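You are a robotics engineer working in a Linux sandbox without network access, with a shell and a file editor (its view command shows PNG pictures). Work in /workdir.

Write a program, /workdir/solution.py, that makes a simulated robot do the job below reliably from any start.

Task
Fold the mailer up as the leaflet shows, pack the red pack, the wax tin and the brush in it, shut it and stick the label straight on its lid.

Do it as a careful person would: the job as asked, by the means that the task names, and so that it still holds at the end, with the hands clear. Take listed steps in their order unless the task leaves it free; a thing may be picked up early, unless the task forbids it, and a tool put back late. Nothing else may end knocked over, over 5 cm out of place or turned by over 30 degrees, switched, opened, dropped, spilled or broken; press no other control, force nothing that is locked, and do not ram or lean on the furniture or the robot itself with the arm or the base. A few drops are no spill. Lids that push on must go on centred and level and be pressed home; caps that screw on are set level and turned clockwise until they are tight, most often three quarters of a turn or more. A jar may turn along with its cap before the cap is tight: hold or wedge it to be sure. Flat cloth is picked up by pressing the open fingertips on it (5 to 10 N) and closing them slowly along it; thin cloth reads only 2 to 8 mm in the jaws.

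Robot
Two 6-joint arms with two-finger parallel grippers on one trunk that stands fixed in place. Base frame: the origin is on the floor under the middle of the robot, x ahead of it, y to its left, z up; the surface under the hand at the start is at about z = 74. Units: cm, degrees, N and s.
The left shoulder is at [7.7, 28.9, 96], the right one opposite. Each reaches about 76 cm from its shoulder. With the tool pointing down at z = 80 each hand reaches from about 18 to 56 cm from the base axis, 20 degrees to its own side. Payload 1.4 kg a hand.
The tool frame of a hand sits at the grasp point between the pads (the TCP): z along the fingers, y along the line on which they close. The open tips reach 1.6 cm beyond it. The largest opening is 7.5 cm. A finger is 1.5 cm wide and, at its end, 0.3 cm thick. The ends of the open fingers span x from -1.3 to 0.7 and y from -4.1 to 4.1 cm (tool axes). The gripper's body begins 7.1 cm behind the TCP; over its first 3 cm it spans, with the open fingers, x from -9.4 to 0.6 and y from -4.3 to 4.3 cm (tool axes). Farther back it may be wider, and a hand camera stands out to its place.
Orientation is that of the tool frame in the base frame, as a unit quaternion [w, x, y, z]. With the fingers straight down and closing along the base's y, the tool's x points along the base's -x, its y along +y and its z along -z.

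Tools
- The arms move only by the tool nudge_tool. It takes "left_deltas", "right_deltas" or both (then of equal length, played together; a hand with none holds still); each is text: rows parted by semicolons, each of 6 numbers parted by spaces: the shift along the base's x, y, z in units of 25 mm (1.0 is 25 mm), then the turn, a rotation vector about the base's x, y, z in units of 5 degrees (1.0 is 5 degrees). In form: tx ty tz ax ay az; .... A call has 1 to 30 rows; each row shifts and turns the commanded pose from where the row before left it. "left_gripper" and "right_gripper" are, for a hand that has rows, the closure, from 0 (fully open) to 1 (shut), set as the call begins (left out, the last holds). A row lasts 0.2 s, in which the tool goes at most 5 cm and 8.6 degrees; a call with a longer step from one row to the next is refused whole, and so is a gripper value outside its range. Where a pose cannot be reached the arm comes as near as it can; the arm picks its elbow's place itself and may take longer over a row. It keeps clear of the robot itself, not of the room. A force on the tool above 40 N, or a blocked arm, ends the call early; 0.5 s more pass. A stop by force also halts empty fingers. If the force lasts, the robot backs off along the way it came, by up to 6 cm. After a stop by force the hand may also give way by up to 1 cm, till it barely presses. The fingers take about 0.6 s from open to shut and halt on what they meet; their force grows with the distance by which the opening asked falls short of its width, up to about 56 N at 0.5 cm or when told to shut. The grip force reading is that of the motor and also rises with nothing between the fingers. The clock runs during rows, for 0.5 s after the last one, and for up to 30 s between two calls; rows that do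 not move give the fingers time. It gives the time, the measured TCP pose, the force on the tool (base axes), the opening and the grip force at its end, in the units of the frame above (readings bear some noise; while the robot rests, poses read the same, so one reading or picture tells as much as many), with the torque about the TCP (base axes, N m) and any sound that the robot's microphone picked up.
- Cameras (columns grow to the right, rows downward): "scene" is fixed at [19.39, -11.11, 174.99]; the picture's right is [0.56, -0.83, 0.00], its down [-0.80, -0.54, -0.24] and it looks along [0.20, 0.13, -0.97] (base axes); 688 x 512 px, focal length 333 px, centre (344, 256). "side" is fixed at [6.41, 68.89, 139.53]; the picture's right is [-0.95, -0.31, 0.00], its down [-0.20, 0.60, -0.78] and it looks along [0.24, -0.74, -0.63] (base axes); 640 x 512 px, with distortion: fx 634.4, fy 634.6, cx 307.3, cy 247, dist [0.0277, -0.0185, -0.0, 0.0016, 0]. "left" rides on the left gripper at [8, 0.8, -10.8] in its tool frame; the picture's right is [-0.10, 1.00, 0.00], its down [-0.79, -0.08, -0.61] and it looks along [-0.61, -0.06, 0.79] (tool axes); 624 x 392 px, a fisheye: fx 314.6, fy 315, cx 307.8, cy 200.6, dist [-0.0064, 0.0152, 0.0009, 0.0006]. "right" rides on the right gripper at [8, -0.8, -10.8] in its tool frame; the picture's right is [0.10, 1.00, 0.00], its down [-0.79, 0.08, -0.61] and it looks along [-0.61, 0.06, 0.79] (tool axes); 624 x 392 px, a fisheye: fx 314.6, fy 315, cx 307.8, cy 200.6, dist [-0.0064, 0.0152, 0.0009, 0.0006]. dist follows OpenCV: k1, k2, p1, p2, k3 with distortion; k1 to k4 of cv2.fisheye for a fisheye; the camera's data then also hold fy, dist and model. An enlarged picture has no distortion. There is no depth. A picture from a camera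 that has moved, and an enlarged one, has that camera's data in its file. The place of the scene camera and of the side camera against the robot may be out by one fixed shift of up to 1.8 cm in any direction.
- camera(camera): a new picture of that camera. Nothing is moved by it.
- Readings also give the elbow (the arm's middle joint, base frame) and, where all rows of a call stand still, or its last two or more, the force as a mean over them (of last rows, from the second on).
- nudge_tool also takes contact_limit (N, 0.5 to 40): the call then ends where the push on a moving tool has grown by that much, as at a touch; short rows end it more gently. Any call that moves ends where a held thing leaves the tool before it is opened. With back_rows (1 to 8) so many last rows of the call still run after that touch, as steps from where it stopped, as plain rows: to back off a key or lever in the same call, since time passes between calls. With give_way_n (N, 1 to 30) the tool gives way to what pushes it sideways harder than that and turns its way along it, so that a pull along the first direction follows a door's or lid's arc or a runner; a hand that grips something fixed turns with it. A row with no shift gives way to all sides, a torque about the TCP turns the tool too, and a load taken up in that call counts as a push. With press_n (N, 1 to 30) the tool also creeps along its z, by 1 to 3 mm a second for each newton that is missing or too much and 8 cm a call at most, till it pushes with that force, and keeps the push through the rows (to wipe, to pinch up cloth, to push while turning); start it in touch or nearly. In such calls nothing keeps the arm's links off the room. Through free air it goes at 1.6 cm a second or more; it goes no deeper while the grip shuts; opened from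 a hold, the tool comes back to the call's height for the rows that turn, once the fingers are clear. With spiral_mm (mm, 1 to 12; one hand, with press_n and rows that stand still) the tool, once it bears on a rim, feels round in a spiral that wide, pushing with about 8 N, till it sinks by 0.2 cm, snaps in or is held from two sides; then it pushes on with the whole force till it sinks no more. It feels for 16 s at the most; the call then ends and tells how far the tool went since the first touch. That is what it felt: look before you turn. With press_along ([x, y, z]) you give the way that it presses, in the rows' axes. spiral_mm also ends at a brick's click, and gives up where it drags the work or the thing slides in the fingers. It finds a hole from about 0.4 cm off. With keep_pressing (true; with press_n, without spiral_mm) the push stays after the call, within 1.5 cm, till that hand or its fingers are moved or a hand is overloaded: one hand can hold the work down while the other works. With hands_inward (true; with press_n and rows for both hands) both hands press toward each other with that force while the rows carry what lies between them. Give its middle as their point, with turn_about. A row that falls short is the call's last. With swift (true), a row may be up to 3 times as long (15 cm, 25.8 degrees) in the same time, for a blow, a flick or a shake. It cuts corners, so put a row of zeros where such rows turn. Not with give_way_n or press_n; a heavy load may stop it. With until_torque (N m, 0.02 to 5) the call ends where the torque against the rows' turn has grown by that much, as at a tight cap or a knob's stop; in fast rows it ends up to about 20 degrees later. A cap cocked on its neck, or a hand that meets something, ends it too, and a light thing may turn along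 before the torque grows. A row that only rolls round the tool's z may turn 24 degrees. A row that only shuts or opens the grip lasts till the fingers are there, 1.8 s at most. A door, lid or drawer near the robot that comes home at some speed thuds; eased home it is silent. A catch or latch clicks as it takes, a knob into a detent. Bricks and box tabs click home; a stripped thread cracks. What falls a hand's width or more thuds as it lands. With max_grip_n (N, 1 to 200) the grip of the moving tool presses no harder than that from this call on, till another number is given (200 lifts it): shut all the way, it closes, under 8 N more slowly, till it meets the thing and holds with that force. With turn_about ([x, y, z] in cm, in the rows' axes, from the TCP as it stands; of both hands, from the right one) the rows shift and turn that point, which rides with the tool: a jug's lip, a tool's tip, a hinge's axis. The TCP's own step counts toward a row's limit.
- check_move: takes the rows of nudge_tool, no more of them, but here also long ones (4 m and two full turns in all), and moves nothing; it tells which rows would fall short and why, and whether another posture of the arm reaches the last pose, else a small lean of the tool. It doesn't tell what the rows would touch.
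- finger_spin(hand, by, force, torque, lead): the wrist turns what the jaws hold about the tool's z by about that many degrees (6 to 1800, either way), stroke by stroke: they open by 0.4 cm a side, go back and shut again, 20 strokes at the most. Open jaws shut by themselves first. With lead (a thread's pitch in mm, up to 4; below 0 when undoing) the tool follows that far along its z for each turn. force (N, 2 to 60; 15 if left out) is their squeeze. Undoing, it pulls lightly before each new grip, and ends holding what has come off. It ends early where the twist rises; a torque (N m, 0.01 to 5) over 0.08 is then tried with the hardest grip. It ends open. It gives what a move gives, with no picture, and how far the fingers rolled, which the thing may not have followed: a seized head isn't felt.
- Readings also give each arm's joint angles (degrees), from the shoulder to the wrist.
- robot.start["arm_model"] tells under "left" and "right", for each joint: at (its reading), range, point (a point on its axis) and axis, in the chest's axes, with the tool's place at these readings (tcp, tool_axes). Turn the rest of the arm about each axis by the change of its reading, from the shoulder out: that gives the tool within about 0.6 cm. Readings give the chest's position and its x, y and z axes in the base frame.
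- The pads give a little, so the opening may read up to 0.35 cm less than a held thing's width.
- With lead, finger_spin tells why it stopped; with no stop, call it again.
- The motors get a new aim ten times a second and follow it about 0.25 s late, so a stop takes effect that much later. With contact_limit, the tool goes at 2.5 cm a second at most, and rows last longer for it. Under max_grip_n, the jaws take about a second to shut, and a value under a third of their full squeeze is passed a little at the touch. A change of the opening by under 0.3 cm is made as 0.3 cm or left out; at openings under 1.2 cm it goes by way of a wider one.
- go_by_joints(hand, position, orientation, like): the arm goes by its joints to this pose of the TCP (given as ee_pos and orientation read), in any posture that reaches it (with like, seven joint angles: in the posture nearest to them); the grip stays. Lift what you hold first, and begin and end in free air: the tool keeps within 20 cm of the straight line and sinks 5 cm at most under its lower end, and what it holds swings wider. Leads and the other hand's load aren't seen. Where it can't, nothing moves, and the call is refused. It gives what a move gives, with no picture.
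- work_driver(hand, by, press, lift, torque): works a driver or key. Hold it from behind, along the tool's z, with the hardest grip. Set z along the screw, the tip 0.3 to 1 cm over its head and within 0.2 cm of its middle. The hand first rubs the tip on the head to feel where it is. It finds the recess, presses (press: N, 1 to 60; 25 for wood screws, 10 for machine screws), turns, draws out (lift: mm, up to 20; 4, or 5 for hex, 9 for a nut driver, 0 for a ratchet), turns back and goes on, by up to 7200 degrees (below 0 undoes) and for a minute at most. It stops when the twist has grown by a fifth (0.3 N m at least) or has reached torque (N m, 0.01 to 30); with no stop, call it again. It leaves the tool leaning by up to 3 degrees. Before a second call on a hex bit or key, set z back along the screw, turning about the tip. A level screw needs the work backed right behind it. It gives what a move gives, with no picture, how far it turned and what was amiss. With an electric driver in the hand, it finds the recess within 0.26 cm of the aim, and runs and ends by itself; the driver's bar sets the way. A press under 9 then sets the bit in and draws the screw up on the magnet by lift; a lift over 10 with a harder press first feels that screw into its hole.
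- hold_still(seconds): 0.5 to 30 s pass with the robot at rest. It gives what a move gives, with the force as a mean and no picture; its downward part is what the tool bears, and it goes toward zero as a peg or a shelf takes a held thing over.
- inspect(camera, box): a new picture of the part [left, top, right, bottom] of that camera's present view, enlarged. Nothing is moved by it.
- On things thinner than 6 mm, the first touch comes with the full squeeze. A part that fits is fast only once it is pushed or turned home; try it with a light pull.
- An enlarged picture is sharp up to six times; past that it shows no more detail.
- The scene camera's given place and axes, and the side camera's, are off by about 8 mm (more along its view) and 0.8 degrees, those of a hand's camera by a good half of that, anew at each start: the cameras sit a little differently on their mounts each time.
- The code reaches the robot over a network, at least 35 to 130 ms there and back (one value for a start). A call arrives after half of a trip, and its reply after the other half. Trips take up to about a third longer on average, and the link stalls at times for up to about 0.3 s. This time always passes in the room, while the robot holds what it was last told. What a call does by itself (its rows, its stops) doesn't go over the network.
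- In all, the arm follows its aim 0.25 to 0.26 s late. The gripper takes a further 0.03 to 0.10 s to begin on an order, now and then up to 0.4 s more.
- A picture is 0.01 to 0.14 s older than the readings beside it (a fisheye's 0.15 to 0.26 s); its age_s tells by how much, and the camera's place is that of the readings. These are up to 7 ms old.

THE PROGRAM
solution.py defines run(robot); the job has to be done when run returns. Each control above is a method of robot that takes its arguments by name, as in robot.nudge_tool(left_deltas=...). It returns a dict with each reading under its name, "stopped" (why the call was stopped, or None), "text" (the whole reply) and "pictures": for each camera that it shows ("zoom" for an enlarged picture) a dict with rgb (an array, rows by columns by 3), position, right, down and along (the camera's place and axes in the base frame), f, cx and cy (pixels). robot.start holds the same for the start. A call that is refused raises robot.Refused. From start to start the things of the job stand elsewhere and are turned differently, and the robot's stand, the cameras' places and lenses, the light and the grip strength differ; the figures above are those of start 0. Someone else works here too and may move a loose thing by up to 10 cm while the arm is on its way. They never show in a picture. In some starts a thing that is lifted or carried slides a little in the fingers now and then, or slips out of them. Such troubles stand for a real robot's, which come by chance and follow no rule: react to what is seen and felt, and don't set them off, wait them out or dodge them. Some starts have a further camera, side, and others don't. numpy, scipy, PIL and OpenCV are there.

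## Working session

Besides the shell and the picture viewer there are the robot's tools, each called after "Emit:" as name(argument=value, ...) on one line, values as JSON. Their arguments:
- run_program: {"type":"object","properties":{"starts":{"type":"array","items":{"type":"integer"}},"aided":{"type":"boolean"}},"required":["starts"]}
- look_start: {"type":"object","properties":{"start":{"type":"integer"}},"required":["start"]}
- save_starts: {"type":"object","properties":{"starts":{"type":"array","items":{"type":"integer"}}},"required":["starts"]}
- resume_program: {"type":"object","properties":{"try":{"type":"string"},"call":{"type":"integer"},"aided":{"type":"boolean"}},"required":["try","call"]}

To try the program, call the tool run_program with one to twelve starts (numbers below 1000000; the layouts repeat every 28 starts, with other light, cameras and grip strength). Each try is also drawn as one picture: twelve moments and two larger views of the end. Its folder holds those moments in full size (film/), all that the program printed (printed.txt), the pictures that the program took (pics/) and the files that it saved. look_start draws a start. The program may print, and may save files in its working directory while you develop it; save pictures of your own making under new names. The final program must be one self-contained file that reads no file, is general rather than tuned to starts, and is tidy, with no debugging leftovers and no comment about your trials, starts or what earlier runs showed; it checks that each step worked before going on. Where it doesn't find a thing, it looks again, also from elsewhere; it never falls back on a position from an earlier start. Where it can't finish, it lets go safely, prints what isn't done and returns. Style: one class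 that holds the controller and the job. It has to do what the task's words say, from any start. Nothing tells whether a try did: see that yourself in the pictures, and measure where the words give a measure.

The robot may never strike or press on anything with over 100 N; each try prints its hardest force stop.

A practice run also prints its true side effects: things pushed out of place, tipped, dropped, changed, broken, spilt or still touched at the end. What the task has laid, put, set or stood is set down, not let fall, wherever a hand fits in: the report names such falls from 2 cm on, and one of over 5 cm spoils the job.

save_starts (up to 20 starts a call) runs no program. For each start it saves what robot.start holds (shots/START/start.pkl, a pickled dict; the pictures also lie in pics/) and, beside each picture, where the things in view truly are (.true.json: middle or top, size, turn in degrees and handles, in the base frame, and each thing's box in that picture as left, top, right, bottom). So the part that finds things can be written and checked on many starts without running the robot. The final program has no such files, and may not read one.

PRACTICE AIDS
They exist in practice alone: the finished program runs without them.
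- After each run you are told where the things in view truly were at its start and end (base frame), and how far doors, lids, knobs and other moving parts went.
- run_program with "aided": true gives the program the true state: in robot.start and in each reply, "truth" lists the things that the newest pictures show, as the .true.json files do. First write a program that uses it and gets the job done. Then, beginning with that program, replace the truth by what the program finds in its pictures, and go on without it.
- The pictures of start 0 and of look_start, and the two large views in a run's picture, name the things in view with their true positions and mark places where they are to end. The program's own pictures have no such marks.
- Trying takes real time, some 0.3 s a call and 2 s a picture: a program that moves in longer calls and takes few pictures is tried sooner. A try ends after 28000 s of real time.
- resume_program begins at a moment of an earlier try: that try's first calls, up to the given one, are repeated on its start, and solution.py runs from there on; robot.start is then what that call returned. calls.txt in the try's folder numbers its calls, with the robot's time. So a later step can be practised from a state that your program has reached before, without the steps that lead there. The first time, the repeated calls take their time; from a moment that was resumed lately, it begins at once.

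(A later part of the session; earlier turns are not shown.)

Emit:
run_program(starts=[29,30,31,34,37,39,40,45,46,48,51,32], aided=true)

```text
start 29: the program ran to its end; ended at 1162 s after 624 calls; force stops 0; side effects: none; picture: runs/135_start29/film.png
truly, at the start (base frame, cm): mailer middle [26.6, -4.7, 74.1], turned -121.0 degrees; red pack middle [24.3, -34.8, 74.8], turned -85.0 degrees; mailer inside top [27.0, -4.9, 74.3], turned -121.0 degrees; wax tin middle [34.0, -39.0, 74.8], turned -96.0 degrees; brush middle [49.6, -31.2, 74.9], turned 109.0 degrees; label middle [43.6, 18.7, 81.5], turned -90.0 degrees; mailer front wall middle [19.1, -0.2, 74.1], turned to 0.0 degrees (shut 90.0, open 0.0); mailer left outer wall middle [33.3, 6.5, 74.1], turned to -0.0 degrees (shut 90.0, open 0.0); mailer left front ear middle [25.3, 10.1, 74.1], turned to -0.0 degrees (shut 90.0, open 0.0); mailer back wall middle [34.2, -9.2, 74.1], turned to -0.0 degrees (shut 90.0, open 0.0); mailer left wall top middle [35.1, 9.5, 74.1], turned to 0.0 degrees (shut 90.0, open 0.0); mailer left back ear middle [40.2, 1.2, 74.1], turned to 0.0 degrees (shut 90.0, open 0.0); mailer left inner wall middle [36.8, 12.4, 74.1], turned to 0.0 degrees (shut 90.0, open 0.0); mailer right outer wall middle [20.0, -15.8, 74.1], turned to -0.0 degrees (shut 90.0, open 0.0); mailer right front ear middle [13.0, -10.5, 74.1], turned to -0.0 degrees (shut 90.0, open 0.0); mailer right lid wing middle [36.0, -23.1, 74.1], turned to 0.0 degrees (shut 90.0, open 0.0)
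truly, at the end (base frame, cm): mailer middle [38.7, -7.1, 74.1], turned -89.0 degrees; red pack middle [63.8, -52.0, 74.8], turned -110.0 degrees; mailer inside top [39.1, -7.1, 74.3], turned -89.0 degrees; wax tin middle [62.4, -33.8, 74.8], turned -18.0 degrees; brush middle [52.1, -51.9, 74.9], turned 64.0 degrees; label middle [43.6, 18.7, 81.5], turned -90.0 degrees; mailer right lid wing middle [44.8, -18.0, 86.0], turned to -0.6 degrees (shut 90.0, open 0.0); mailer right wall top middle [38.9, -16.6, 80.5], turned to 86.2 degrees (shut 90.0, open 0.0); mailer right front ear middle [35.7, -16.7, 77.2], turned to 89.6 degrees (shut 90.0, open 0.0); mailer right outer wall middle [38.9, -17.0, 77.3], turned to 89.6 degrees (shut 90.0, open 0.0); mailer right inner wall middle [38.9, -16.2, 77.4], turned to 93.1 degrees (shut 90.0, open 0.0); mailer right back ear middle [42.0, -16.6, 77.2], turned to 89.5 degrees (shut 90.0, open 0.0); label feeder middle [47.7, 18.7, 77.7], turned -90.0 degrees; mailer tuck flap middle [44.9, -7.0, 94.2], turned to -0.4 degrees (shut 90.0, open 0.0); mailer lid middle [44.6, -7.0, 85.9], turned to -1.2 degrees (shut 90.0, open 0.0); mailer front wall middle [33.0, -7.2, 77.3], turned to 89.3 degrees (shut 90.0, open 0.0)
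truly, parts that move: mailer front wall turns from 90 (shut) to 0 (open) degrees: 0 at the start, 0 to 145.7 on the way, 89.3 at the end; mailer left outer wall turns from 90 (shut) to 0 (open) degrees: -0 at the start, -0.2 to 90.4 on the way, 89.6 at the end; mailer left front ear turns from 90 (shut) to 0 (open) degrees: -0 at the start, -25.5 to 172 on the way, 89.5 at the end; mailer back wall turns from 90 (shut) to 0 (open) degrees: -0 at the start, -0.2 to 92.4 on the way, 89.4 at the end; mailer left wall top turns from 90 (shut) to 0 (open) degrees: 0 at the start, -0.1 to 99.2 on the way, 82.2 at the end; mailer left back ear turns from 90 (shut) to 0 (open) degrees: 0 at the start, 0 to 171.3 on the way, 89.5 at the end; mailer left inner wall turns from 90 (shut) to 0 (open) degrees: 0 at the start, 0 to 109.6 on the way, 97.1 at the end; mailer right outer wall turns from 90 (shut) to 0 (open) degrees: -0 at the start, -0.2 to 90.5 on the way, 89.6 at the end
Stopped: right hand out of reach, approached as far as the arm can row 1 (row 1: the arm would meet the other arm; short by 2.6 cm and 2.0 degrees). Not done: packing it, shutting it, labelling it.
624 1590
{'nudge_tool': 1221.5, 'camera': 98.2, 'inspect': 19.4, 'go_by_joints': 45.4, 'tr': 2} 185

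start 30: the program ran to its end; ended at 1555 s after 889 calls; force stops 0; side effects: none; picture: runs/135_start30/film.png
truly, at the start (base frame, cm): mailer middle [24.8, 12.3, 74.1], turned -113.0 degrees; red pack middle [29.4, -16.7, 74.8], turned -43.0 degrees; mailer inside top [25.1, 12.2, 74.3], turned -113.0 degrees; wax tin middle [42.6, -23.7, 74.8], turned 136.0 degrees; brush middle [41.1, -14.4, 74.9], turned -37.0 degrees; label middle [39.7, 36.9, 81.5], turned -61.0 degrees; mailer back wall middle [32.9, 8.9, 74.1], turned to -0.0 degrees (shut 90.0, open 0.0); mailer left back ear middle [37.4, 20.0, 74.1], turned to 0.0 degrees (shut 90.0, open 0.0); mailer left outer wall middle [29.8, 24.3, 74.1], turned to -0.0 degrees (shut 90.0, open 0.0); mailer left wall top middle [31.2, 27.5, 74.1], turned to 0.0 degrees (shut 90.0, open 0.0); mailer front wall middle [16.7, 15.7, 74.1], turned to 0.0 degrees (shut 90.0, open 0.0); mailer lid middle [40.9, 5.5, 74.1], turned to -0.0 degrees (shut 90.0, open 0.0); mailer left front ear middle [21.4, 26.7, 74.1], turned to -0.0 degrees (shut 90.0, open 0.0); mailer left lid wing middle [45.2, 15.7, 74.1], turned to 0.0 degrees (shut 90.0, open 0.0); mailer left inner wall middle [32.5, 30.7, 74.1], turned to 0.0 degrees (shut 90.0, open 0.0); mailer right back ear middle [28.1, -2.1, 74.1], turned to 0.0 degrees (shut 90.0, open 0.0)
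truly, at the end (base frame, cm): mailer middle [42.2, -6.3, 74.1], turned -89.0 degrees; red pack middle [42.0, -1.3, 75.1], turned -89.0 degrees; mailer inside top [42.6, -6.3, 74.3], turned -89.0 degrees; wax tin middle [42.0, -6.1, 75.1], turned 133.0 degrees; brush middle [42.5, -11.3, 75.2], turned -89.0 degrees; label middle [43.0, -5.9, 80.4], turned -89.0 degrees; label feeder middle [43.2, 38.9, 77.7], turned -61.0 degrees; mailer right wall top middle [42.4, -15.9, 80.5], turned to 86.1 degrees (shut 90.0, open 0.0); mailer right outer wall middle [42.4, -16.2, 77.3], turned to 89.6 degrees (shut 90.0, open 0.0); mailer right inner wall middle [42.4, -15.5, 77.4], turned to 93.2 degrees (shut 90.0, open 0.0); mailer right lid wing middle [42.5, -14.5, 78.0], turned to 103.3 degrees (shut 90.0, open 0.0); mailer right back ear middle [45.5, -15.8, 77.1], turned to 89.5 degrees (shut 90.0, open 0.0); mailer lid middle [42.3, -6.3, 80.2], turned to 91.2 degrees (shut 90.0, open 0.0); mailer front wall middle [36.6, -6.4, 77.3], turned to 89.2 degrees (shut 90.0, open 0.0); mailer tuck flap middle [36.9, -6.4, 77.2], turned to 88.4 degrees (shut 90.0, open 0.0); mailer left wall top middle [42.1, 3.2, 80.5], turned to 85.2 degrees (shut 90.0, open 0.0)
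truly, parts that move: mailer back wall turns from 90 (shut) to 0 (open) degrees: -0 at the start, -0 to 91.2 on the way, 91.2 at the end; mailer left back ear turns from 90 (shut) to 0 (open) degrees: 0 at the start, 0 to 172 on the way, 89.5 at the end; mailer left outer wall turns from 90 (shut) to 0 (open) degrees: -0 at the start, -0.1 to 90.5 on the way, 89.6 at the end; mailer left wall top turns from 90 (shut) to 0 (open) degrees: 0 at the start, 0 to 99.5 on the way, 85.2 at the end; mailer front wall turns from 90 (shut) to 0 (open) degrees: 0 at the start, 0 to 146.8 on the way, 89.2 at the end; mailer lid turns from 90 (shut) to 0 (open) degrees: -0 at the start, -0.9 to 91.4 on the way, 91.2 at the end; mailer left front ear turns from 90 (shut) to 0 (open) degrees: -0 at the start, -27.9 to 172 on the way, 89.5 at the end; mailer left lid wing turns from 90 (shut) to 0 (open) degrees: 0 at the start, 0 to 172 on the way, 97.6 at the end
889 1980
{'nudge_tool': 1688.7, 'camera': 121.1, 'inspect': 29.3, 'go_by_joints': 56.8, 'tr': 1} 70

start 31: the program ran to its end; ended at 1275 s after 717 calls; force stops 0; side effects: none; picture: runs/135_start31/film.png
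truly, at the start (base frame, cm): mailer middle [42.1, 8.6, 74.2], turned -94.0 degrees; red pack middle [34.1, -25.9, 74.8], turned -70.0 degrees; mailer inside top [42.5, 8.6, 74.3], turned -94.0 degrees; wax tin middle [60.7, -16.7, 74.8], turned -27.0 degrees; brush middle [45.8, -23.2, 74.9], turned 109.0 degrees; label middle [43.4, 37.8, 81.5], turned -65.0 degrees; mailer right inner wall middle [40.6, -11.2, 74.2], turned to 0.0 degrees (shut 90.0, open 0.0); mailer right wall top middle [40.8, -7.8, 74.2], turned to 0.0 degrees (shut 90.0, open 0.0); mailer front wall middle [33.3, 9.3, 74.2], turned to 0.0 degrees (shut 90.0, open 0.0); mailer left front ear middle [34.3, 21.2, 74.2], turned to -0.0 degrees (shut 90.0, open 0.0); mailer right outer wall middle [41.1, -4.3, 74.2], turned to -0.0 degrees (shut 90.0, open 0.0); mailer right front ear middle [32.5, -2.7, 74.2], turned to -0.0 degrees (shut 90.0, open 0.0); mailer left outer wall middle [43.1, 21.6, 74.2], turned to -0.0 degrees (shut 90.0, open 0.0); mailer right back ear middle [49.8, -4.0, 74.1], turned to 0.0 degrees (shut 90.0, open 0.0); mailer left wall top middle [43.3, 25.1, 74.2], turned to 0.0 degrees (shut 90.0, open 0.0); mailer left inner wall middle [43.6, 28.5, 74.2], turned to 0.0 degrees (shut 90.0, open 0.0)
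truly, at the end (base frame, cm): mailer middle [41.3, -5.4, 74.1], turned -86.0 degrees; red pack middle [41.4, -0.3, 75.1], turned -85.0 degrees; wax tin middle [41.7, -5.1, 75.1], turned -30.0 degrees; brush middle [42.3, -10.4, 75.2], turned 93.0 degrees; label middle [41.3, -5.3, 80.4], turned -85.0 degrees; label feeder middle [47.1, 39.5, 77.7], turned -65.0 degrees; mailer right wall top middle [41.9, -14.9, 80.5], turned to 81.5 degrees (shut 90.0, open 0.0); mailer right front ear middle [38.7, -15.1, 77.2], turned to 89.5 degrees (shut 90.0, open 0.0); mailer right outer wall middle [41.9, -15.2, 77.3], turned to 89.6 degrees (shut 90.0, open 0.0); mailer right inner wall middle [41.9, -14.5, 77.5], turned to 97.7 degrees (shut 90.0, open 0.0); mailer right lid wing middle [41.9, -13.6, 78.0], turned to 103.3 degrees (shut 90.0, open 0.0); mailer right back ear middle [45.0, -14.7, 77.1], turned to 89.5 degrees (shut 90.0, open 0.0); mailer front wall middle [35.7, -5.8, 77.3], turned to 89.2 degrees (shut 90.0, open 0.0); mailer lid middle [41.4, -5.4, 80.2], turned to 91.2 degrees (shut 90.0, open 0.0); mailer left wall top middle [40.8, 4.1, 80.5], turned to 79.9 degrees (shut 90.0, open 0.0); mailer tuck flap middle [36.0, -5.7, 77.2], turned to 88.4 degrees (shut 90.0, open 0.0)
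truly, parts that move: mailer right inner wall turns from 90 (shut) to 0 (open) degrees: 0 at the start, 0 to 110.7 on the way, 97.7 at the end; mailer right wall top turns from 90 (shut) to 0 (open) degrees: 0 at the start, 0 to 99.1 on the way, 81.5 at the end; mailer front wall turns from 90 (shut) to 0 (open) degrees: 0 at the start, 0 to 146.9 on the way, 89.2 at the end; mailer left front ear turns from 90 (shut) to 0 (open) degrees: -0 at the start, -27.9 to 172 on the way, 89.5 at the end; mailer right outer wall turns from 90 (shut) to 0 (open) degrees: -0 at the start, -0 to 90.5 on the way, 89.6 at the end; mailer right front ear turns from 90 (shut) to 0 (open) degrees: -0 at the start, -27.9 to 172 on the way, 89.5 at the end; mailer left outer wall turns from 90 (shut) to 0 (open) degrees: -0 at the start, -0 to 90.4 on the way, 89.6 at the end; mailer right back ear turns from 90 (shut) to 0 (open) degrees: 0 at the start, 0 to 169.6 on the way, 89.5 at the end
717 1673
{'nudge_tool': 1431.5, 'camera': 109.2, 'tr': 2, 'inspect': 24.8, 'go_by_joints': 45.6} 55

start 34: the program ran to its end; ended at 1330 s after 788 calls; force stops 2, the hardest at 43 N; side effects: none; picture: runs/135_start34/film.png
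truly, at the start (base frame, cm): mailer middle [43.1, 3.5, 74.1], turned -115.0 degrees; red pack middle [37.4, -36.6, 74.8], turned -68.0 degrees; mailer inside top [43.4, 3.3, 74.3], turned -115.0 degrees; wax tin middle [61.2, -28.1, 74.8], turned -71.0 degrees; brush middle [52.3, -29.5, 74.9], turned -58.0 degrees; label middle [54.4, 32.4, 81.5], turned -73.0 degrees; mailer left front ear middle [40.2, 18.0, 74.1], turned to -0.0 degrees (shut 90.0, open 0.0); label feeder middle [58.3, 33.6, 77.7], turned -73.0 degrees; mailer left inner wall middle [51.4, 21.6, 74.1], turned to 0.0 degrees (shut 90.0, open 0.0); mailer left wall top middle [50.0, 18.4, 74.1], turned to 0.0 degrees (shut 90.0, open 0.0); mailer left outer wall middle [48.5, 15.3, 74.1], turned to -0.0 degrees (shut 90.0, open 0.0); mailer front wall middle [35.1, 7.2, 74.1], turned to 0.0 degrees (shut 90.0, open 0.0); mailer right inner wall middle [34.7, -14.6, 74.1], turned to 0.0 degrees (shut 90.0, open 0.0)
truly, at the end (base frame, cm): mailer middle [41.7, -6.7, 74.1], turned -93.0 degrees; red pack middle [42.4, -1.3, 75.1], turned -95.0 degrees; mailer inside top [42.1, -6.7, 74.3], turned -93.0 degrees; wax tin middle [42.1, -6.2, 75.1], turned -64.0 degrees; brush middle [41.6, -11.5, 75.2], turned -93.0 degrees; label middle [41.8, -6.3, 80.4], turned -92.0 degrees; mailer right wall top middle [41.3, -16.2, 80.5], turned to 82.1 degrees (shut 90.0, open 0.0); mailer right front ear middle [38.1, -16.0, 77.2], turned to 89.5 degrees (shut 90.0, open 0.0); mailer right outer wall middle [41.3, -16.5, 77.3], turned to 89.6 degrees (shut 90.0, open 0.0); mailer right inner wall middle [41.3, -15.8, 77.4], turned to 97.2 degrees (shut 90.0, open 0.0); label feeder middle [58.3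, 33.5, 77.7], turned -73.0 degrees; mailer right lid wing middle [41.5, -14.8, 78.0], turned to 103.3 degrees (shut 90.0, open 0.0); mailer right back ear middle [44.4, -16.3, 77.1], turned to 89.5 degrees (shut 90.0, open 0.0); mailer lid middle [41.8, -6.7, 80.2], turned to 91.2 degrees (shut 90.0, open 0.0); mailer front wall middle [36.1, -6.4, 77.3], turned to 89.2 degrees (shut 90.0, open 0.0); mailer tuck flap middle [36.4, -6.4, 77.2], turned to 88.4 degrees (shut 90.0, open 0.0)
truly, parts that move: mailer left front ear turns from 90 (shut) to 0 (open) degrees: -0 at the start, -25.8 to 172 on the way, 89.5 at the end; mailer left inner wall turns from 90 (shut) to 0 (open) degrees: 0 at the start, 0 to 109.5 on the way, 98.8 at the end; mailer left wall top turns from 90 (shut) to 0 (open) degrees: 0 at the start, 0 to 99.4 on the way, 80.5 at the end; mailer left outer wall turns from 90 (shut) to 0 (open) degrees: -0 at the start, -0 to 90.4 on the way, 89.6 at the end; mailer front wall turns from 90 (shut) to 0 (open) degrees: 0 at the start, 0 to 145.8 on the way, 89.2 at the end; mailer right inner wall turns from 90 (shut) to 0 (open) degrees: 0 at the start, 0 to 109.9 on the way, 97.2 at the end; mailer left back ear turns from 90 (shut) to 0 (open) degrees: 0 at the start, 0 to 172 on the way, 89.5 at the end; mailer right front ear turns from 90 (shut) to 0 (open) degrees: -0 at the start, -25.8 to 172 on the way, 89.5 at the end
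788 1705
{'nudge_tool': 1454.1, 'camera': 111.7, 'tr': 4, 'inspect': 27.5, 'go_by_joints': 47.5} 55

start 37: the program ran to its end; ended at 1532 s after 873 calls; force stops 0; side effects: none; picture: runs/135_start37/film.png
truly, at the start (base frame, cm): mailer middle [28.1, 9.2, 74.1], turned -63.0 degrees; red pack middle [43.7, -18.5, 74.8], turned -158.0 degrees; mailer inside top [28.5, 9.4, 74.3], turned -63.0 degrees; wax tin middle [27.7, -25.0, 74.8], turned -5.0 degrees; brush middle [49.5, -28.5, 74.9], turned -167.0 degrees; label middle [25.2, 37.0, 81.5], turned -70.0 degrees; mailer back wall middle [36.0, 13.2, 74.1], turned to -0.0 degrees (shut 90.0, open 0.0); mailer right inner wall middle [37.0, -8.6, 74.1], turned to 0.0 degrees (shut 90.0, open 0.0); mailer left back ear middle [30.5, 23.8, 74.1], turned to 0.0 degrees (shut 90.0, open 0.0); mailer left outer wall middle [22.3, 20.9, 74.1], turned to -0.0 degrees (shut 90.0, open 0.0); mailer lid middle [43.7, 17.0, 74.1], turned to -0.0 degrees (shut 90.0, open 0.0); mailer front wall middle [20.3, 5.3, 74.1], turned to 0.0 degrees (shut 90.0, open 0.0); mailer right wall top middle [35.5, -5.5, 74.1], turned to 0.0 degrees (shut 90.0, open 0.0); mailer right back ear middle [41.2, 2.4, 74.1], turned to 0.0 degrees (shut 90.0, open 0.0); mailer left wall top middle [20.7, 24.0, 74.1], turned to 0.0 degrees (shut 90.0, open 0.0); mailer right outer wall middle [33.9, -2.4, 74.1], turned to -0.0 degrees (shut 90.0, open 0.0)
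truly, at the end (base frame, cm): mailer middle [41.5, -6.9, 74.1], turned -90.0 degrees; red pack middle [41.3, -1.8, 75.1], turned -87.0 degrees; mailer inside top [41.9, -6.9, 74.3], turned -90.0 degrees; wax tin middle [42.3, -6.5, 75.1], turned -57.0 degrees; brush middle [41.6, -11.7, 75.2], turned -92.0 degrees; label middle [40.9, -6.7, 80.4], turned -91.0 degrees; label feeder middle [29.0, 38.4, 77.7], turned -70.0 degrees; mailer right wall top middle [41.5, -16.4, 80.5], turned to 81.7 degrees (shut 90.0, open 0.0); mailer right front ear middle [38.3, -16.4, 77.2], turned to 89.5 degrees (shut 90.0, open 0.0); mailer right outer wall middle [41.5, -16.8, 77.3], turned to 89.6 degrees (shut 90.0, open 0.0); mailer right inner wall middle [41.5, -16.0, 77.5], turned to 97.6 degrees (shut 90.0, open 0.0); mailer right lid wing middle [41.6, -15.1, 78.0], turned to 103.3 degrees (shut 90.0, open 0.0); mailer right back ear middle [44.6, -16.4, 77.1], turned to 89.5 degrees (shut 90.0, open 0.0); mailer lid middle [41.5, -6.9, 80.2], turned to 91.2 degrees (shut 90.0, open 0.0); mailer front wall middle [35.8, -6.9, 77.3], turned to 89.2 degrees (shut 90.0, open 0.0); mailer tuck flap middle [36.1, -6.9, 77.2], turned to 88.4 degrees (shut 90.0, open 0.0)
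truly, parts that move: mailer back wall turns from 90 (shut) to 0 (open) degrees: -0 at the start, -0 to 91.2 on the way, 91.2 at the end; mailer right inner wall turns from 90 (shut) to 0 (open) degrees: 0 at the start, 0 to 99.4 on the way, 97.6 at the end; mailer left back ear turns from 90 (shut) to 0 (open) degrees: 0 at the start, 0 to 170.3 on the way, 89.5 at the end; mailer left outer wall turns from 90 (shut) to 0 (open) degrees: -0 at the start, -0 to 90.5 on the way, 89.6 at the end; mailer lid turns from 90 (shut) to 0 (open) degrees: -0 at the start, -1.1 to 91.4 on the way, 91.2 at the end; mailer front wall turns from 90 (shut) to 0 (open) degrees: 0 at the start, 0 to 148 on the way, 89.2 at the end; mailer right wall top turns from 90 (shut) to 0 (open) degrees: 0 at the start, 0 to 99.5 on the way, 81.7 at the end; mailer right back ear turns from 90 (shut) to 0 (open) degrees: 0 at the start, 0 to 169.7 on the way, 89.5 at the end
873 1963
{'nudge_tool': 1671.3, 'camera': 133.7, 'inspect': 32.8, 'go_by_joints': 54.3} 61

start 39: the program ran to its end; ended at 1247 s after 731 calls; force stops 0; side effects: none; picture: runs/135_start39/film.png
truly, at the start (base frame, cm): mailer middle [40.7, 4.3, 74.1], turned -89.0 degrees; red pack middle [36.5, -25.7, 74.8], turned -16.0 degrees; mailer inside top [41.1, 4.3, 74.3], turned -89.0 degrees; wax tin middle [55.3, -17.1, 74.8], turned 142.0 degrees; brush middle [45.2, -26.0, 74.9], turned 73.0 degrees; label middle [39.4, 39.2, 81.5], turned -87.0 degrees; mailer right inner wall middle [40.9, -15.6, 74.1], turned to 0.0 degrees (shut 90.0, open 0.0); mailer front wall middle [31.9, 4.2, 74.1], turned to 0.0 degrees (shut 90.0, open 0.0); mailer left front ear middle [31.9, 16.2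, 74.1], turned to -0.0 degrees (shut 90.0, open 0.0); mailer right wall top middle [40.8, -12.2, 74.1], turned to 0.0 degrees (shut 90.0, open 0.0); mailer right outer wall middle [40.8, -8.7, 74.1], turned to -0.0 degrees (shut 90.0, open 0.0); mailer left outer wall middle [40.5, 17.3, 74.1], turned to -0.0 degrees (shut 90.0, open 0.0); mailer right front ear middle [32.1, -7.8, 74.1], turned to -0.0 degrees (shut 90.0, open 0.0); mailer left wall top middle [40.5, 20.8, 74.1], turned to 0.0 degrees (shut 90.0, open 0.0); mailer right back ear middle [49.5, -7.6, 74.1], turned to 0.0 degrees (shut 90.0, open 0.0); mailer left inner wall middle [40.5, 24.2, 74.1], turned to 0.0 degrees (shut 90.0, open 0.0)
truly, at the end (base frame, cm): mailer middle [41.1, -5.3, 74.1], turned -91.0 degrees; mailer inside top [41.5, -5.3, 74.3], turned -91.0 degrees; wax tin middle [41.6, -4.9, 75.1], turned 112.0 degrees; brush middle [39.5, -10.1, 75.2], turned 88.0 degrees; label middle [40.7, -5.4, 80.4], turned -93.0 degrees; label feeder middle [43.4, 39.3, 77.7], turned -87.0 degrees; mailer right wall top middle [40.8, -14.8, 80.5], turned to 82.8 degrees (shut 90.0, open 0.0); mailer right front ear middle [37.7, -14.7, 77.2], turned to 89.5 degrees (shut 90.0, open 0.0); mailer right outer wall middle [40.8, -15.1, 77.3], turned to 89.6 degrees (shut 90.0, open 0.0); mailer right inner wall middle [40.9, -14.4, 77.4], turned to 96.5 degrees (shut 90.0, open 0.0); mailer right lid wing middle [41.0, -13.4, 78.0], turned to 103.3 degrees (shut 90.0, open 0.0); mailer right back ear middle [43.9, -14.8, 77.1], turned to 89.5 degrees (shut 90.0, open 0.0); mailer lid middle [41.1, -5.3, 80.2], turned to 91.2 degrees (shut 90.0, open 0.0); mailer front wall middle [35.4, -5.1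, 77.3], turned to 89.2 degrees (shut 90.0, open 0.0); mailer tuck flap middle [35.7, -5.1, 77.2], turned to 88.4 degrees (shut 90.0, open 0.0); mailer left wall top middle [41.3, 4.3, 80.5], turned to 80.3 degrees (shut 90.0, open 0.0)
truly, parts that move: mailer right inner wall turns from 90 (shut) to 0 (open) degrees: 0 at the start, 0 to 99.3 on the way, 96.5 at the end; mailer front wall turns from 90 (shut) to 0 (open) degrees: 0 at the start, 0 to 145 on the way, 89.2 at the end; mailer left front ear turns from 90 (shut) to 0 (open) degrees: -0 at the start, -23.5 to 172 on the way, 89.5 at the end; mailer right wall top turns from 90 (shut) to 0 (open) degrees: 0 at the start, 0 to 99 on the way, 82.8 at the end; mailer right outer wall turns from 90 (shut) to 0 (open) degrees: -0 at the start, -0 to 90.5 on the way, 89.6 at the end; mailer left outer wall turns from 90 (shut) to 0 (open) degrees: -0 at the start, -0 to 90.5 on the way, 89.6 at the end; mailer right front ear turns from 90 (shut) to 0 (open) degrees: -0 at the start, -23.5 to 172 on the way, 89.5 at the end; mailer left wall top turns from 90 (shut) to 0 (open) degrees: 0 at the start, 0 to 99.1 on the way, 80.3 at the end
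731 1655
{'nudge_tool': 1406.0, 'camera': 110.5, 'tr': 1, 'inspect': 24.8, 'go_by_joints': 43.3} 58

start 40: the program ran to its end; ended at 1364 s after 771 calls; force stops 1, the hardest at 40 N; side effects: none; picture: runs/135_start40/film.png
truly, at the start (base frame, cm): mailer middle [35.5, -0.6, 74.1], turned -96.0 degrees; red pack middle [53.3, -36.0, 74.8], turned 87.0 degrees; mailer inside top [35.8, -0.6, 74.3], turned -96.0 degrees; wax tin middle [35.0, -30.6, 74.8], turned 83.0 degrees; brush middle [65.3, -17.8, 74.9], turned 82.0 degrees; label middle [54.4, 34.5, 81.5], turned -73.0 degrees; mailer right inner wall middle [33.2, -20.4, 74.1], turned to 0.0 degrees (shut 90.0, open 0.0); mailer front wall middle [26.7, 0.4, 74.1], turned to -0.0 degrees (shut 90.0, open 0.0); mailer left front ear middle [28.2, 12.3, 74.1], turned to -0.0 degrees (shut 90.0, open 0.0); mailer right wall top middle [33.6, -17.0, 74.1], turned to 0.0 degrees (shut 90.0, open 0.0); mailer right outer wall middle [34.0, -13.5, 74.1], turned to -0.0 degrees (shut 90.0, open 0.0); mailer left outer wall middle [36.9, 12.4, 74.1], turned to -0.0 degrees (shut 90.0, open 0.0); mailer right front ear middle [25.5, -11.5, 74.1], turned to -0.0 degrees (shut 90.0, open 0.0); mailer left wall top middle [37.3, 15.8, 74.1], turned to 0.0 degrees (shut 90.0, open 0.0); mailer right back ear middle [42.7, -13.5, 74.1], turned to 0.0 degrees (shut 90.0, open 0.0); mailer left inner wall middle [37.7, 19.2, 74.1], turned to 0.0 degrees (shut 90.0, open 0.0)
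truly, at the end (base frame, cm): mailer middle [41.9, -5.2, 74.1], turned -87.0 degrees; red pack middle [41.7, 0.2, 75.1], turned 91.0 degrees; mailer inside top [42.3, -5.2, 74.3], turned -87.0 degrees; wax tin middle [41.8, -4.5, 75.1], turned 5.0 degrees; brush middle [41.7, -9.9, 75.2], turned 92.0 degrees; label middle [41.7, -5.0, 80.4], turned -87.0 degrees; mailer right wall top middle [42.3, -14.7, 80.5], turned to 81.9 degrees (shut 90.0, open 0.0); mailer right front ear middle [39.1, -14.8, 77.2], turned to 89.5 degrees (shut 90.0, open 0.0); label feeder middle [58.2, 35.7, 77.7], turned -73.0 degrees; mailer right outer wall middle [42.3, -15.0, 77.3], turned to 89.6 degrees (shut 90.0, open 0.0); mailer right inner wall middle [42.3, -14.3, 77.4], turned to 97.3 degrees (shut 90.0, open 0.0); mailer right lid wing middle [42.3, -13.3, 78.0], turned to 103.3 degrees (shut 90.0, open 0.0); mailer right back ear middle [45.4, -14.5, 77.1], turned to 89.5 degrees (shut 90.0, open 0.0); mailer lid middle [41.9, -5.2, 80.2], turned to 91.2 degrees (shut 90.0, open 0.0); mailer front wall middle [36.2, -5.4, 77.3], turned to 89.2 degrees (shut 90.0, open 0.0); mailer tuck flap middle [36.5, -5.4, 77.2], turned to 88.4 degrees (shut 90.0, open 0.0)
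truly, parts that move: mailer right inner wall turns from 90 (shut) to 0 (open) degrees: 0 at the start, 0 to 101.8 on the way, 97.3 at the end; mailer front wall turns from 90 (shut) to 0 (open) degrees: -0 at the start, -0 to 147.4 on the way, 89.2 at the end; mailer left front ear turns from 90 (shut) to 0 (open) degrees: -0 at the start, -28.9 to 172 on the way, 89.5 at the end; mailer right wall top turns from 90 (shut) to 0 (open) degrees: 0 at the start, 0 to 99.5 on the way, 81.9 at the end; mailer right outer wall turns from 90 (shut) to 0 (open) degrees: -0 at the start, -0 to 90.4 on the way, 89.6 at the end; mailer left outer wall turns from 90 (shut) to 0 (open) degrees: -0 at the start, -0 to 90.5 on the way, 89.6 at the end; mailer right front ear turns from 90 (shut) to 0 (open) degrees: -0 at the start, -28.9 to 172 on the way, 89.5 at the end; mailer left wall top turns from 90 (shut) to 0 (open) degrees: 0 at the start, 0 to 99.5 on the way, 80.7 at the end
771 1791
{'nudge_tool': 1520.7, 'camera': 122.7, 'inspect': 30.2, 'go_by_joints': 53.5, 'tr': 1} 56

start 45: the program ran to its end; ended at 1425 s after 807 calls; force stops 1, the hardest at 42 N; side effects: none; picture: runs/135_start45/film.png
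truly, at the start (base frame, cm): mailer middle [32.8, 17.3, 74.1], turned -73.0 degrees; red pack middle [42.9, -16.6, 74.8], turned 66.0 degrees; mailer inside top [33.2, 17.4, 74.3], turned -73.0 degrees; wax tin middle [50.8, -2.6, 74.8], turned -151.0 degrees; brush middle [51.4, -17.9, 74.9], turned 176.0 degrees; label middle [46.1, 45.8, 81.5], turned -92.0 degrees; mailer front wall middle [24.4, 14.8, 74.1], turned to 0.0 degrees (shut 90.0, open 0.0); mailer left front ear middle [21.1, 26.3, 74.1], turned to -0.0 degrees (shut 90.0, open 0.0); mailer left outer wall middle [29.1, 29.7, 74.1], turned to -0.0 degrees (shut 90.0, open 0.0); mailer back wall middle [41.3, 19.9, 74.1], turned to -0.0 degrees (shut 90.0, open 0.0); mailer right front ear middle [28.0, 3.3, 74.1], turned to -0.0 degrees (shut 90.0, open 0.0); mailer right outer wall middle [36.6, 4.9, 74.1], turned to -0.0 degrees (shut 90.0, open 0.0); mailer left wall top middle [28.1, 33.1, 74.1], turned to 0.0 degrees (shut 90.0, open 0.0); mailer left back ear middle [37.6, 31.3, 74.1], turned to 0.0 degrees (shut 90.0, open 0.0); mailer right back ear middle [44.6, 8.3, 74.1], turned to 0.0 degrees (shut 90.0, open 0.0); mailer right wall top middle [37.6, 1.5, 74.1], turned to 0.0 degrees (shut 90.0, open 0.0)
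truly, at the end (base frame, cm): mailer middle [41.7, -6.6, 74.1], turned -88.0 degrees; red pack middle [41.7, -1.2, 75.1], turned 91.0 degrees; mailer inside top [42.1, -6.6, 74.3], turned -88.0 degrees; wax tin middle [41.7, -6.0, 75.1], turned 177.0 degrees; brush middle [40.9, -11.4, 75.2], turned 91.0 degrees; label middle [42.1, -6.3, 80.4], turned -88.0 degrees; label feeder middle [50.1, 45.7, 77.7], turned -92.0 degrees; mailer right wall top middle [42.0, -16.1, 80.5], turned to 82.4 degrees (shut 90.0, open 0.0); mailer right front ear middle [38.8, -16.2, 77.2], turned to 89.5 degrees (shut 90.0, open 0.0); mailer right outer wall middle [42.0, -16.4, 77.3], turned to 89.6 degrees (shut 90.0, open 0.0); mailer right inner wall middle [42.0, -15.7, 77.4], turned to 96.9 degrees (shut 90.0, open 0.0); mailer right lid wing middle [42.0, -14.7, 78.0], turned to 103.2 degrees (shut 90.0, open 0.0); mailer right back ear middle [45.1, -16.0, 77.1], turned to 89.5 degrees (shut 90.0, open 0.0); mailer lid middle [41.7, -6.6, 80.2], turned to 91.2 degrees (shut 90.0, open 0.0); mailer front wall middle [36.0, -6.7, 77.3], turned to 89.2 degrees (shut 90.0, open 0.0); mailer tuck flap middle [36.3, -6.7, 77.2], turned to 88.3 degrees (shut 90.0, open 0.0)
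truly, parts that move: mailer front wall turns from 90 (shut) to 0 (open) degrees: 0 at the start, 0 to 150.1 on the way, 89.2 at the end; mailer left front ear turns from 90 (shut) to 0 (open) degrees: -0 at the start, -40.5 to 172 on the way, 89.5 at the end; mailer left outer wall turns from 90 (shut) to 0 (open) degrees: -0 at the start, -0 to 90.5 on the way, 89.6 at the end; mailer back wall turns from 90 (shut) to 0 (open) degrees: -0 at the start, -0.1 to 91.2 on the way, 91.2 at the end; mailer right front ear turns from 90 (shut) to 0 (open) degrees: -0 at the start, -40.5 to 172 on the way, 89.5 at the end; mailer right outer wall turns from 90 (shut) to 0 (open) degrees: -0 at the start, -0 to 90.5 on the way, 89.6 at the end; mailer left wall top turns from 90 (shut) to 0 (open) degrees: 0 at the start, 0 to 99.5 on the way, 85.3 at the end; mailer left back ear turns from 90 (shut) to 0 (open) degrees: 0 at the start, 0 to 170.9 on the way, 89.5 at the end
807 1823
{'nudge_tool': 1551.3, 'camera': 122.5, 'inspect': 27.1, 'go_by_joints': 51.0, 'tr': 1} 62

start 46: the program ran to its end; ended at 1740 s after 989 calls; force stops 1, the hardest at 40 N; side effects: none; picture: runs/135_start46/film.png
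truly, at the start (base frame, cm): mailer middle [22.3, -2.9, 74.1], turned -100.0 degrees; red pack middle [41.8, -22.2, 74.8], turned 131.0 degrees; mailer inside top [22.7, -2.9, 74.3], turned -100.0 degrees; wax tin middle [30.6, -28.8, 74.8], turned 38.0 degrees; brush middle [40.4, -34.5, 74.9], turned -9.0 degrees; label middle [39.9, 27.7, 81.5], turned -55.0 degrees; mailer back wall middle [31.0, -4.4, 74.1], turned to -0.0 degrees (shut 90.0, open 0.0); mailer left back ear middle [32.9, 7.4, 74.1], turned to 0.0 degrees (shut 90.0, open 0.0); mailer left outer wall middle [24.6, 9.9, 74.1], turned to -0.0 degrees (shut 90.0, open 0.0); mailer right back ear middle [28.7, -16.2, 74.1], turned to 0.0 degrees (shut 90.0, open 0.0); mailer left wall top middle [25.2, 13.4, 74.1], turned to 0.0 degrees (shut 90.0, open 0.0); mailer right inner wall middle [18.8, -22.5, 74.1], turned to 0.0 degrees (shut 90.0, open 0.0); mailer right lid wing middle [37.6, -16.8, 74.1], turned to 0.0 degrees (shut 90.0, open 0.0); mailer right wall top middle [19.4, -19.1, 74.1], turned to 0.0 degrees (shut 90.0, open 0.0); mailer front wall middle [13.6, -1.3, 74.1], turned to 0.0 degrees (shut 90.0, open 0.0); mailer left front ear middle [15.9, 10.5, 74.1], turned to -0.0 degrees (shut 90.0, open 0.0)
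truly, at the end (base frame, cm): mailer middle [41.8, -6.1, 74.1], turned -90.0 degrees; red pack middle [41.0, -0.8, 75.1], turned 94.0 degrees; mailer inside top [42.2, -6.1, 74.3], turned -90.0 degrees; wax tin middle [42.2, -5.6, 75.1], turned 3.0 degrees; label middle [42.6, -6.2, 80.4], turned -89.0 degrees; label feeder middle [43.2, 30.0, 77.7], turned -54.0 degrees; mailer right wall top middle [41.9, -15.6, 80.5], turned to 81.4 degrees (shut 90.0, open 0.0); mailer right outer wall middle [41.9, -16.0, 77.3], turned to 89.6 degrees (shut 90.0, open 0.0); mailer right inner wall middle [41.9, -15.3, 77.5], turned to 97.9 degrees (shut 90.0, open 0.0); mailer right lid wing middle [41.9, -14.3, 78.0], turned to 103.2 degrees (shut 90.0, open 0.0); mailer right back ear middle [44.9, -15.6, 77.1], turned to 89.5 degrees (shut 90.0, open 0.0); mailer lid middle [41.8, -6.1, 80.2], turned to 91.2 degrees (shut 90.0, open 0.0); mailer front wall middle [36.1, -6.2, 77.3], turned to 89.2 degrees (shut 90.0, open 0.0); mailer tuck flap middle [36.4, -6.2, 77.2], turned to 88.4 degrees (shut 90.0, open 0.0); mailer left wall top middle [41.7, 3.4, 80.5], turned to 84.3 degrees (shut 90.0, open 0.0); mailer back wall middle [47.4, -6.1, 77.3], turned to 91.2 degrees (shut 90.0, open 0.0)
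truly, parts that move: mailer back wall turns from 90 (shut) to 0 (open) degrees: -0 at the start, -0 to 91.2 on the way, 91.2 at the end; mailer left back ear turns from 90 (shut) to 0 (open) degrees: 0 at the start, -0.1 to 172 on the way, 89.5 at the end; mailer left outer wall turns from 90 (shut) to 0 (open) degrees: -0 at the start, -0 to 90.5 on the way, 89.6 at the end; mailer right back ear turns from 90 (shut) to 0 (open) degrees: 0 at the start, 0 to 169 on the way, 89.5 at the end; mailer left wall top turns from 90 (shut) to 0 (open) degrees: 0 at the start, 0 to 99.4 on the way, 84.3 at the end; mailer right inner wall turns from 90 (shut) to 0 (open) degrees: 0 at the start, 0 to 109.9 on the way, 97.9 at the end; mailer right lid wing turns from 90 (shut) to 0 (open) degrees: 0 at the start, -0.1 to 172 on the way, 103.2 at the end; mailer right wall top turns from 90 (shut) to 0 (open) degrees: 0 at the start, 0 to 99.3 on the way, 81.4 at the end
989 2128
{'nudge_tool': 1792.0, 'camera': 154.3, 'inspect': 32.8, 'go_by_joints': 63.8, 'tr': 2} 72

start 48: the program ran to its end; ended at 1403 s after 823 calls; force stops 1, the hardest at 40 N; side effects: none; picture: runs/135_start48/film.png
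truly, at the start (base frame, cm): mailer middle [37.8, 13.5, 74.1], turned -96.0 degrees; red pack middle [40.6, -23.8, 74.8], turned 87.0 degrees; mailer inside top [38.2, 13.4, 74.3], turned -96.0 degrees; wax tin middle [25.3, -16.5, 74.8], turned 71.0 degrees; brush middle [52.8, -10.7, 74.9], turned 165.0 degrees; label middle [47.8, 43.6, 81.5], turned -81.0 degrees; mailer right inner wall middle [35.6, -6.3, 74.1], turned to 0.0 degrees (shut 90.0, open 0.0); mailer right wall top middle [36.0, -2.9, 74.1], turned to 0.0 degrees (shut 90.0, open 0.0); mailer front wall middle [29.0, 14.4, 74.1], turned to 0.0 degrees (shut 90.0, open 0.0); mailer left front ear middle [30.4, 26.3, 74.1], turned to -0.0 degrees (shut 90.0, open 0.0); mailer left outer wall middle [39.1, 26.4, 74.1], turned to -0.0 degrees (shut 90.0, open 0.0); mailer right outer wall middle [36.4, 0.5, 74.1], turned to -0.0 degrees (shut 90.0, open 0.0); mailer right front ear middle [27.9, 2.4, 74.1], turned to -0.0 degrees (shut 90.0, open 0.0); mailer left wall top middle [39.5, 29.8, 74.1], turned to 0.0 degrees (shut 90.0, open 0.0); mailer back wall middle [46.5, 12.5, 74.1], turned to -0.0 degrees (shut 90.0, open 0.0); mailer left back ear middle [47.7, 24.5, 74.1], turned to 0.0 degrees (shut 90.0, open 0.0)
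truly, at the end (base frame, cm): mailer middle [40.8, -5.0, 74.1], turned -90.0 degrees; wax tin middle [41.1, -4.4, 75.1], turned 15.0 degrees; brush middle [40.9, -9.9, 75.2], turned 89.0 degrees; label middle [40.9, -4.9, 80.4], turned -88.0 degrees; label feeder middle [51.8, 44.3, 77.7], turned -81.0 degrees; mailer right wall top middle [40.8, -14.5, 80.5], turned to 84.0 degrees (shut 90.0, open 0.0); mailer right front ear middle [37.6, -14.4, 77.2], turned to 89.5 degrees (shut 90.0, open 0.0); mailer right outer wall middle [40.8, -14.8, 77.3], turned to 89.6 degrees (shut 90.0, open 0.0); mailer right inner wall middle [40.8, -14.1, 77.4], turned to 95.4 degrees (shut 90.0, open 0.0); mailer right lid wing middle [40.9, -13.1, 78.0], turned to 103.3 degrees (shut 90.0, open 0.0); mailer right back ear middle [43.8, -14.5, 77.1], turned to 89.5 degrees (shut 90.0, open 0.0); mailer lid middle [40.8, -5.0, 80.2], turned to 91.2 degrees (shut 90.0, open 0.0); mailer front wall middle [35.1, -4.9, 77.3], turned to 89.2 degrees (shut 90.0, open 0.0); mailer tuck flap middle [35.4, -4.9, 77.2], turned to 88.4 degrees (shut 90.0, open 0.0); mailer left wall top middle [40.9, 4.6, 80.5], turned to 80.1 degrees (shut 90.0, open 0.0); mailer left front ear middle [37.7, 4.6, 77.2], turned to 89.5 degrees (shut 90.0, open 0.0)
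truly, parts that move: mailer right inner wall turns from 90 (shut) to 0 (open) degrees: 0 at the start, 0 to 106.5 on the way, 95.4 at the end; mailer right wall top turns from 90 (shut) to 0 (open) degrees: 0 at the start, -0.1 to 99.2 on the way, 84 at the end; mailer front wall turns from 90 (shut) to 0 (open) degrees: 0 at the start, 0 to 143.8 on the way, 89.2 at the end; mailer left front ear turns from 90 (shut) to 0 (open) degrees: -0 at the start, -20.2 to 172 on the way, 89.5 at the end; mailer left outer wall turns from 90 (shut) to 0 (open) degrees: -0 at the start, -0 to 90.4 on the way, 89.6 at the end; mailer right outer wall turns from 90 (shut) to 0 (open) degrees: -0 at the start, -0 to 90.5 on the way, 89.6 at the end; mailer right front ear turns from 90 (shut) to 0 (open) degrees: -0 at the start, -20.2 to 172 on the way, 89.5 at the end; mailer left wall top turns from 90 (shut) to 0 (open) degrees: 0 at the start, 0 to 99.3 on the way, 80.1 at the end
823 1858
{'nudge_tool': 1589.7, 'camera': 114.8, 'tr': 2, 'inspect': 29.1, 'go_by_joints': 54.9} 58

start 51: the program ran to its end; ended at 1071 s after 635 calls; force stops 0; side effects: none; picture: runs/135_start51/film.png
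truly, at the start (base frame, cm): mailer middle [29.3, 5.1, 74.1], turned -56.0 degrees; red pack middle [31.7, -28.9, 74.8], turned -30.0 degrees; mailer inside top [29.7, 5.3, 74.3], turned -56.0 degrees; wax tin middle [52.5, -10.0, 74.8], turned 54.0 degrees; brush middle [52.7, -21.7, 74.9], turned 120.0 degrees; label middle [29.0, 35.7, 81.5], turned -79.0 degrees; mailer back wall middle [36.6, 10.1, 74.1], turned to -0.0 degrees (shut 90.0, open 0.0); mailer left back ear middle [29.7, 19.9, 74.1], turned to 0.0 degrees (shut 90.0, open 0.0); mailer left outer wall middle [22.0, 15.8, 74.1], turned to -0.0 degrees (shut 90.0, open 0.0); mailer left wall top middle [20.0, 18.7, 74.1], turned to 0.0 degrees (shut 90.0, open 0.0); mailer lid middle [43.7, 15.0, 74.1], turned to -0.0 degrees (shut 90.0, open 0.0); mailer left lid wing middle [37.5, 24.1, 74.1], turned to 0.0 degrees (shut 90.0, open 0.0); mailer right front ear middle [29.0, -9.7, 74.1], turned to -0.0 degrees (shut 90.0, open 0.0); mailer front wall middle [22.1, 0.2, 74.1], turned to 0.0 degrees (shut 90.0, open 0.0); mailer left inner wall middle [18.1, 21.5, 74.1], turned to 0.0 degrees (shut 90.0, open 0.0); mailer left front ear middle [15.4, 10.1, 74.1], turned to -0.0 degrees (shut 90.0, open 0.0)
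truly, at the end (base frame, cm): mailer middle [33.8, -4.6, 76.5], turned -85.0 degrees; red pack middle [51.4, -42.4, 74.8], turned -106.0 degrees; mailer inside top [34.2, -4.6, 76.5], turned -85.0 degrees; wax tin middle [56.6, -30.6, 74.8], turned 20.0 degrees; brush middle [64.2, -42.3, 74.9], turned 77.0 degrees; label middle [29.0, 35.7, 81.5], turned -79.0 degrees; label feeder middle [33.0, 36.5, 77.7], turned -79.0 degrees; mailer right inner wall middle [35.6, -24.4, 76.5], turned to -0.0 degrees (shut 90.0, open 0.0); mailer right front ear middle [30.3, -16.9, 81.8], turned to -1.5 degrees (shut 90.0, open 0.0); mailer right wall top middle [35.3, -21.0, 76.5], turned to 0.4 degrees (shut 90.0, open 0.0); mailer right outer wall middle [34.9, -17.5, 76.5], turned to -0.0 degrees (shut 90.0, open 0.0); mailer left inner wall middle [32.1, 15.2, 76.6], turned to -0.0 degrees (shut 90.0, open 0.0); mailer left wall top middle [32.4, 11.8, 76.5], turned to 0.6 degrees (shut 90.0, open 0.0); mailer right back ear middle [42.8, -13.4, 76.7], turned to 87.8 degrees (shut 90.0, open 0.0); mailer left front ear middle [28.2, 7.0, 81.8], turned to -1.2 degrees (shut 90.0, open 0.0); mailer left outer wall middle [32.7, 8.4, 76.5], turned to 0.4 degrees (shut 90.0, open 0.0)
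truly, parts that move: mailer back wall turns from 90 (shut) to 0 (open) degrees: -0 at the start, -0 to 82.1 on the way, 24 at the end; mailer left back ear turns from 90 (shut) to 0 (open) degrees: 0 at the start, -0.5 to 166.6 on the way, 24 at the end; mailer left outer wall turns from 90 (shut) to 0 (open) degrees: -0 at the start, -0 to 3.4 on the way, 0.4 at the end; mailer left wall top turns from 90 (shut) to 0 (open) degrees: 0 at the start, 0 to 0.7 on the way, 0.6 at the end; mailer lid turns from 90 (shut) to 0 (open) degrees: -0 at the start, -0.5 to 6.1 on the way, -0.2 at the end; mailer left lid wing turns from 90 (shut) to 0 (open) degrees: 0 at the start, -0.2 to 0.1 on the way, 0.1 at the end; mailer right front ear turns from 90 (shut) to 0 (open) degrees: -0 at the start, -7.5 to 0.5 on the way, -1.5 at the end; mailer front wall turns from 90 (shut) to 0 (open) degrees: 0 at the start, 0 to 139.8 on the way, 78.7 at the end
Stopped: the left front ear is not folded. Not done: folding the mailer, packing it, shutting it, labelling it.
635 1150
{'nudge_tool': 892.4, 'camera': 101.5, 'inspect': 20.7, 'go_by_joints': 43.0, 'tr': 8} 80

start 32: the program ran to its end; ended at 1309 s after 759 calls; force stops 0; side effects: none; picture: runs/135_start32/film.png
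truly, at the start (base frame, cm): mailer middle [38.9, 7.8, 74.1], turned -74.0 degrees; red pack middle [50.3, -21.3, 74.8], turned -92.0 degrees; mailer inside top [39.3, 7.9, 74.3], turned -74.0 degrees; wax tin middle [29.3, -23.0, 74.8], turned 146.0 degrees; brush middle [60.6, -28.9, 74.9], turned 119.0 degrees; label middle [44.7, 39.6, 81.5], turned -124.0 degrees; label feeder middle [48.1, 37.3, 77.7], turned -124.0 degrees; mailer left inner wall middle [33.5, 26.9, 74.1], turned to 0.0 degrees (shut 90.0, open 0.0); mailer left wall top middle [34.4, 23.6, 74.1], turned to 0.0 degrees (shut 90.0, open 0.0); mailer left outer wall middle [35.3, 20.3, 74.1], turned to -0.0 degrees (shut 90.0, open 0.0); mailer left front ear middle [27.3, 16.9, 74.1], turned to -0.0 degrees (shut 90.0, open 0.0); mailer left back ear middle [43.9, 21.7, 74.1], turned to 0.0 degrees (shut 90.0, open 0.0); mailer left lid wing middle [52.7, 23.1, 74.1], turned to 0.0 degrees (shut 90.0, open 0.0)
truly, at the end (base frame, cm): mailer middle [43.9, -5.6, 74.1], turned -110.0 degrees; red pack middle [45.5, -0.7, 75.1], turned -107.0 degrees; mailer inside top [44.3, -5.7, 74.3], turned -110.0 degrees; wax tin middle [44.4, -5.5, 75.1], turned 19.0 degrees; brush middle [42.2, -10.4, 75.2], turned 69.0 degrees; label middle [44.6, -5.5, 80.4], turned -110.0 degrees; label feeder middle [48.1, 37.3, 77.7], turned -124.0 degrees; mailer right wall top middle [40.6, -14.5, 80.5], turned to 87.5 degrees (shut 90.0, open 0.0); mailer right outer wall middle [40.5, -14.9, 77.3], turned to 89.6 degrees (shut 90.0, open 0.0); mailer right back ear middle [43.5, -15.6, 77.1], turned to 89.5 degrees (shut 90.0, open 0.0); mailer right inner wall middle [40.8, -14.2, 77.4], turned to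 91.8 degrees (shut 90.0, open 0.0); mailer right front ear middle [37.7, -13.4, 77.2], turned to 89.8 degrees (shut 90.0, open 0.0); mailer right lid wing middle [41.2, -13.3, 78.0], turned to 103.2 degrees (shut 90.0, open 0.0); mailer lid middle [43.9, -5.6, 80.2], turned to 91.2 degrees (shut 90.0, open 0.0); mailer back wall middle [49.1, -7.5, 77.3], turned to 91.2 degrees (shut 90.0, open 0.0); mailer tuck flap middle [38.8, -3.7, 77.2], turned to 88.4 degrees (shut 90.0, open 0.0)
truly, parts that move: mailer left inner wall turns from 90 (shut) to 0 (open) degrees: 0 at the start, 0 to 104.9 on the way, 86.4 at the end; mailer left wall top turns from 90 (shut) to 0 (open) degrees: 0 at the start, 0 to 99.4 on the way, 93 at the end; mailer left outer wall turns from 90 (shut) to 0 (open) degrees: -0 at the start, -0 to 90.5 on the way, 89.6 at the end; mailer left front ear turns from 90 (shut) to 0 (open) degrees: -0 at the start, -27.7 to 172 on the way, 89.7 at the end; mailer left back ear turns from 90 (shut) to 0 (open) degrees: 0 at the start, 0 to 172 on the way, 89.5 at the end; mailer left lid wing turns from 90 (shut) to 0 (open) degrees: 0 at the start, 0 to 172 on the way, 98.8 at the end; mailer back wall turns from 90 (shut) to 0 (open) degrees: -0 at the start, -0 to 91.2 on the way, 91.2 at the end; mailer front wall turns from 90 (shut) to 0 (open) degrees: 0 at the start, 0 to 146.5 on the way, 89.2 at the end
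759 1743
{'nudge_tool': 1487.7, 'camera': 110.7, 'tr': 1, 'inspect': 24.5, 'go_by_joints': 46.9} 61
```

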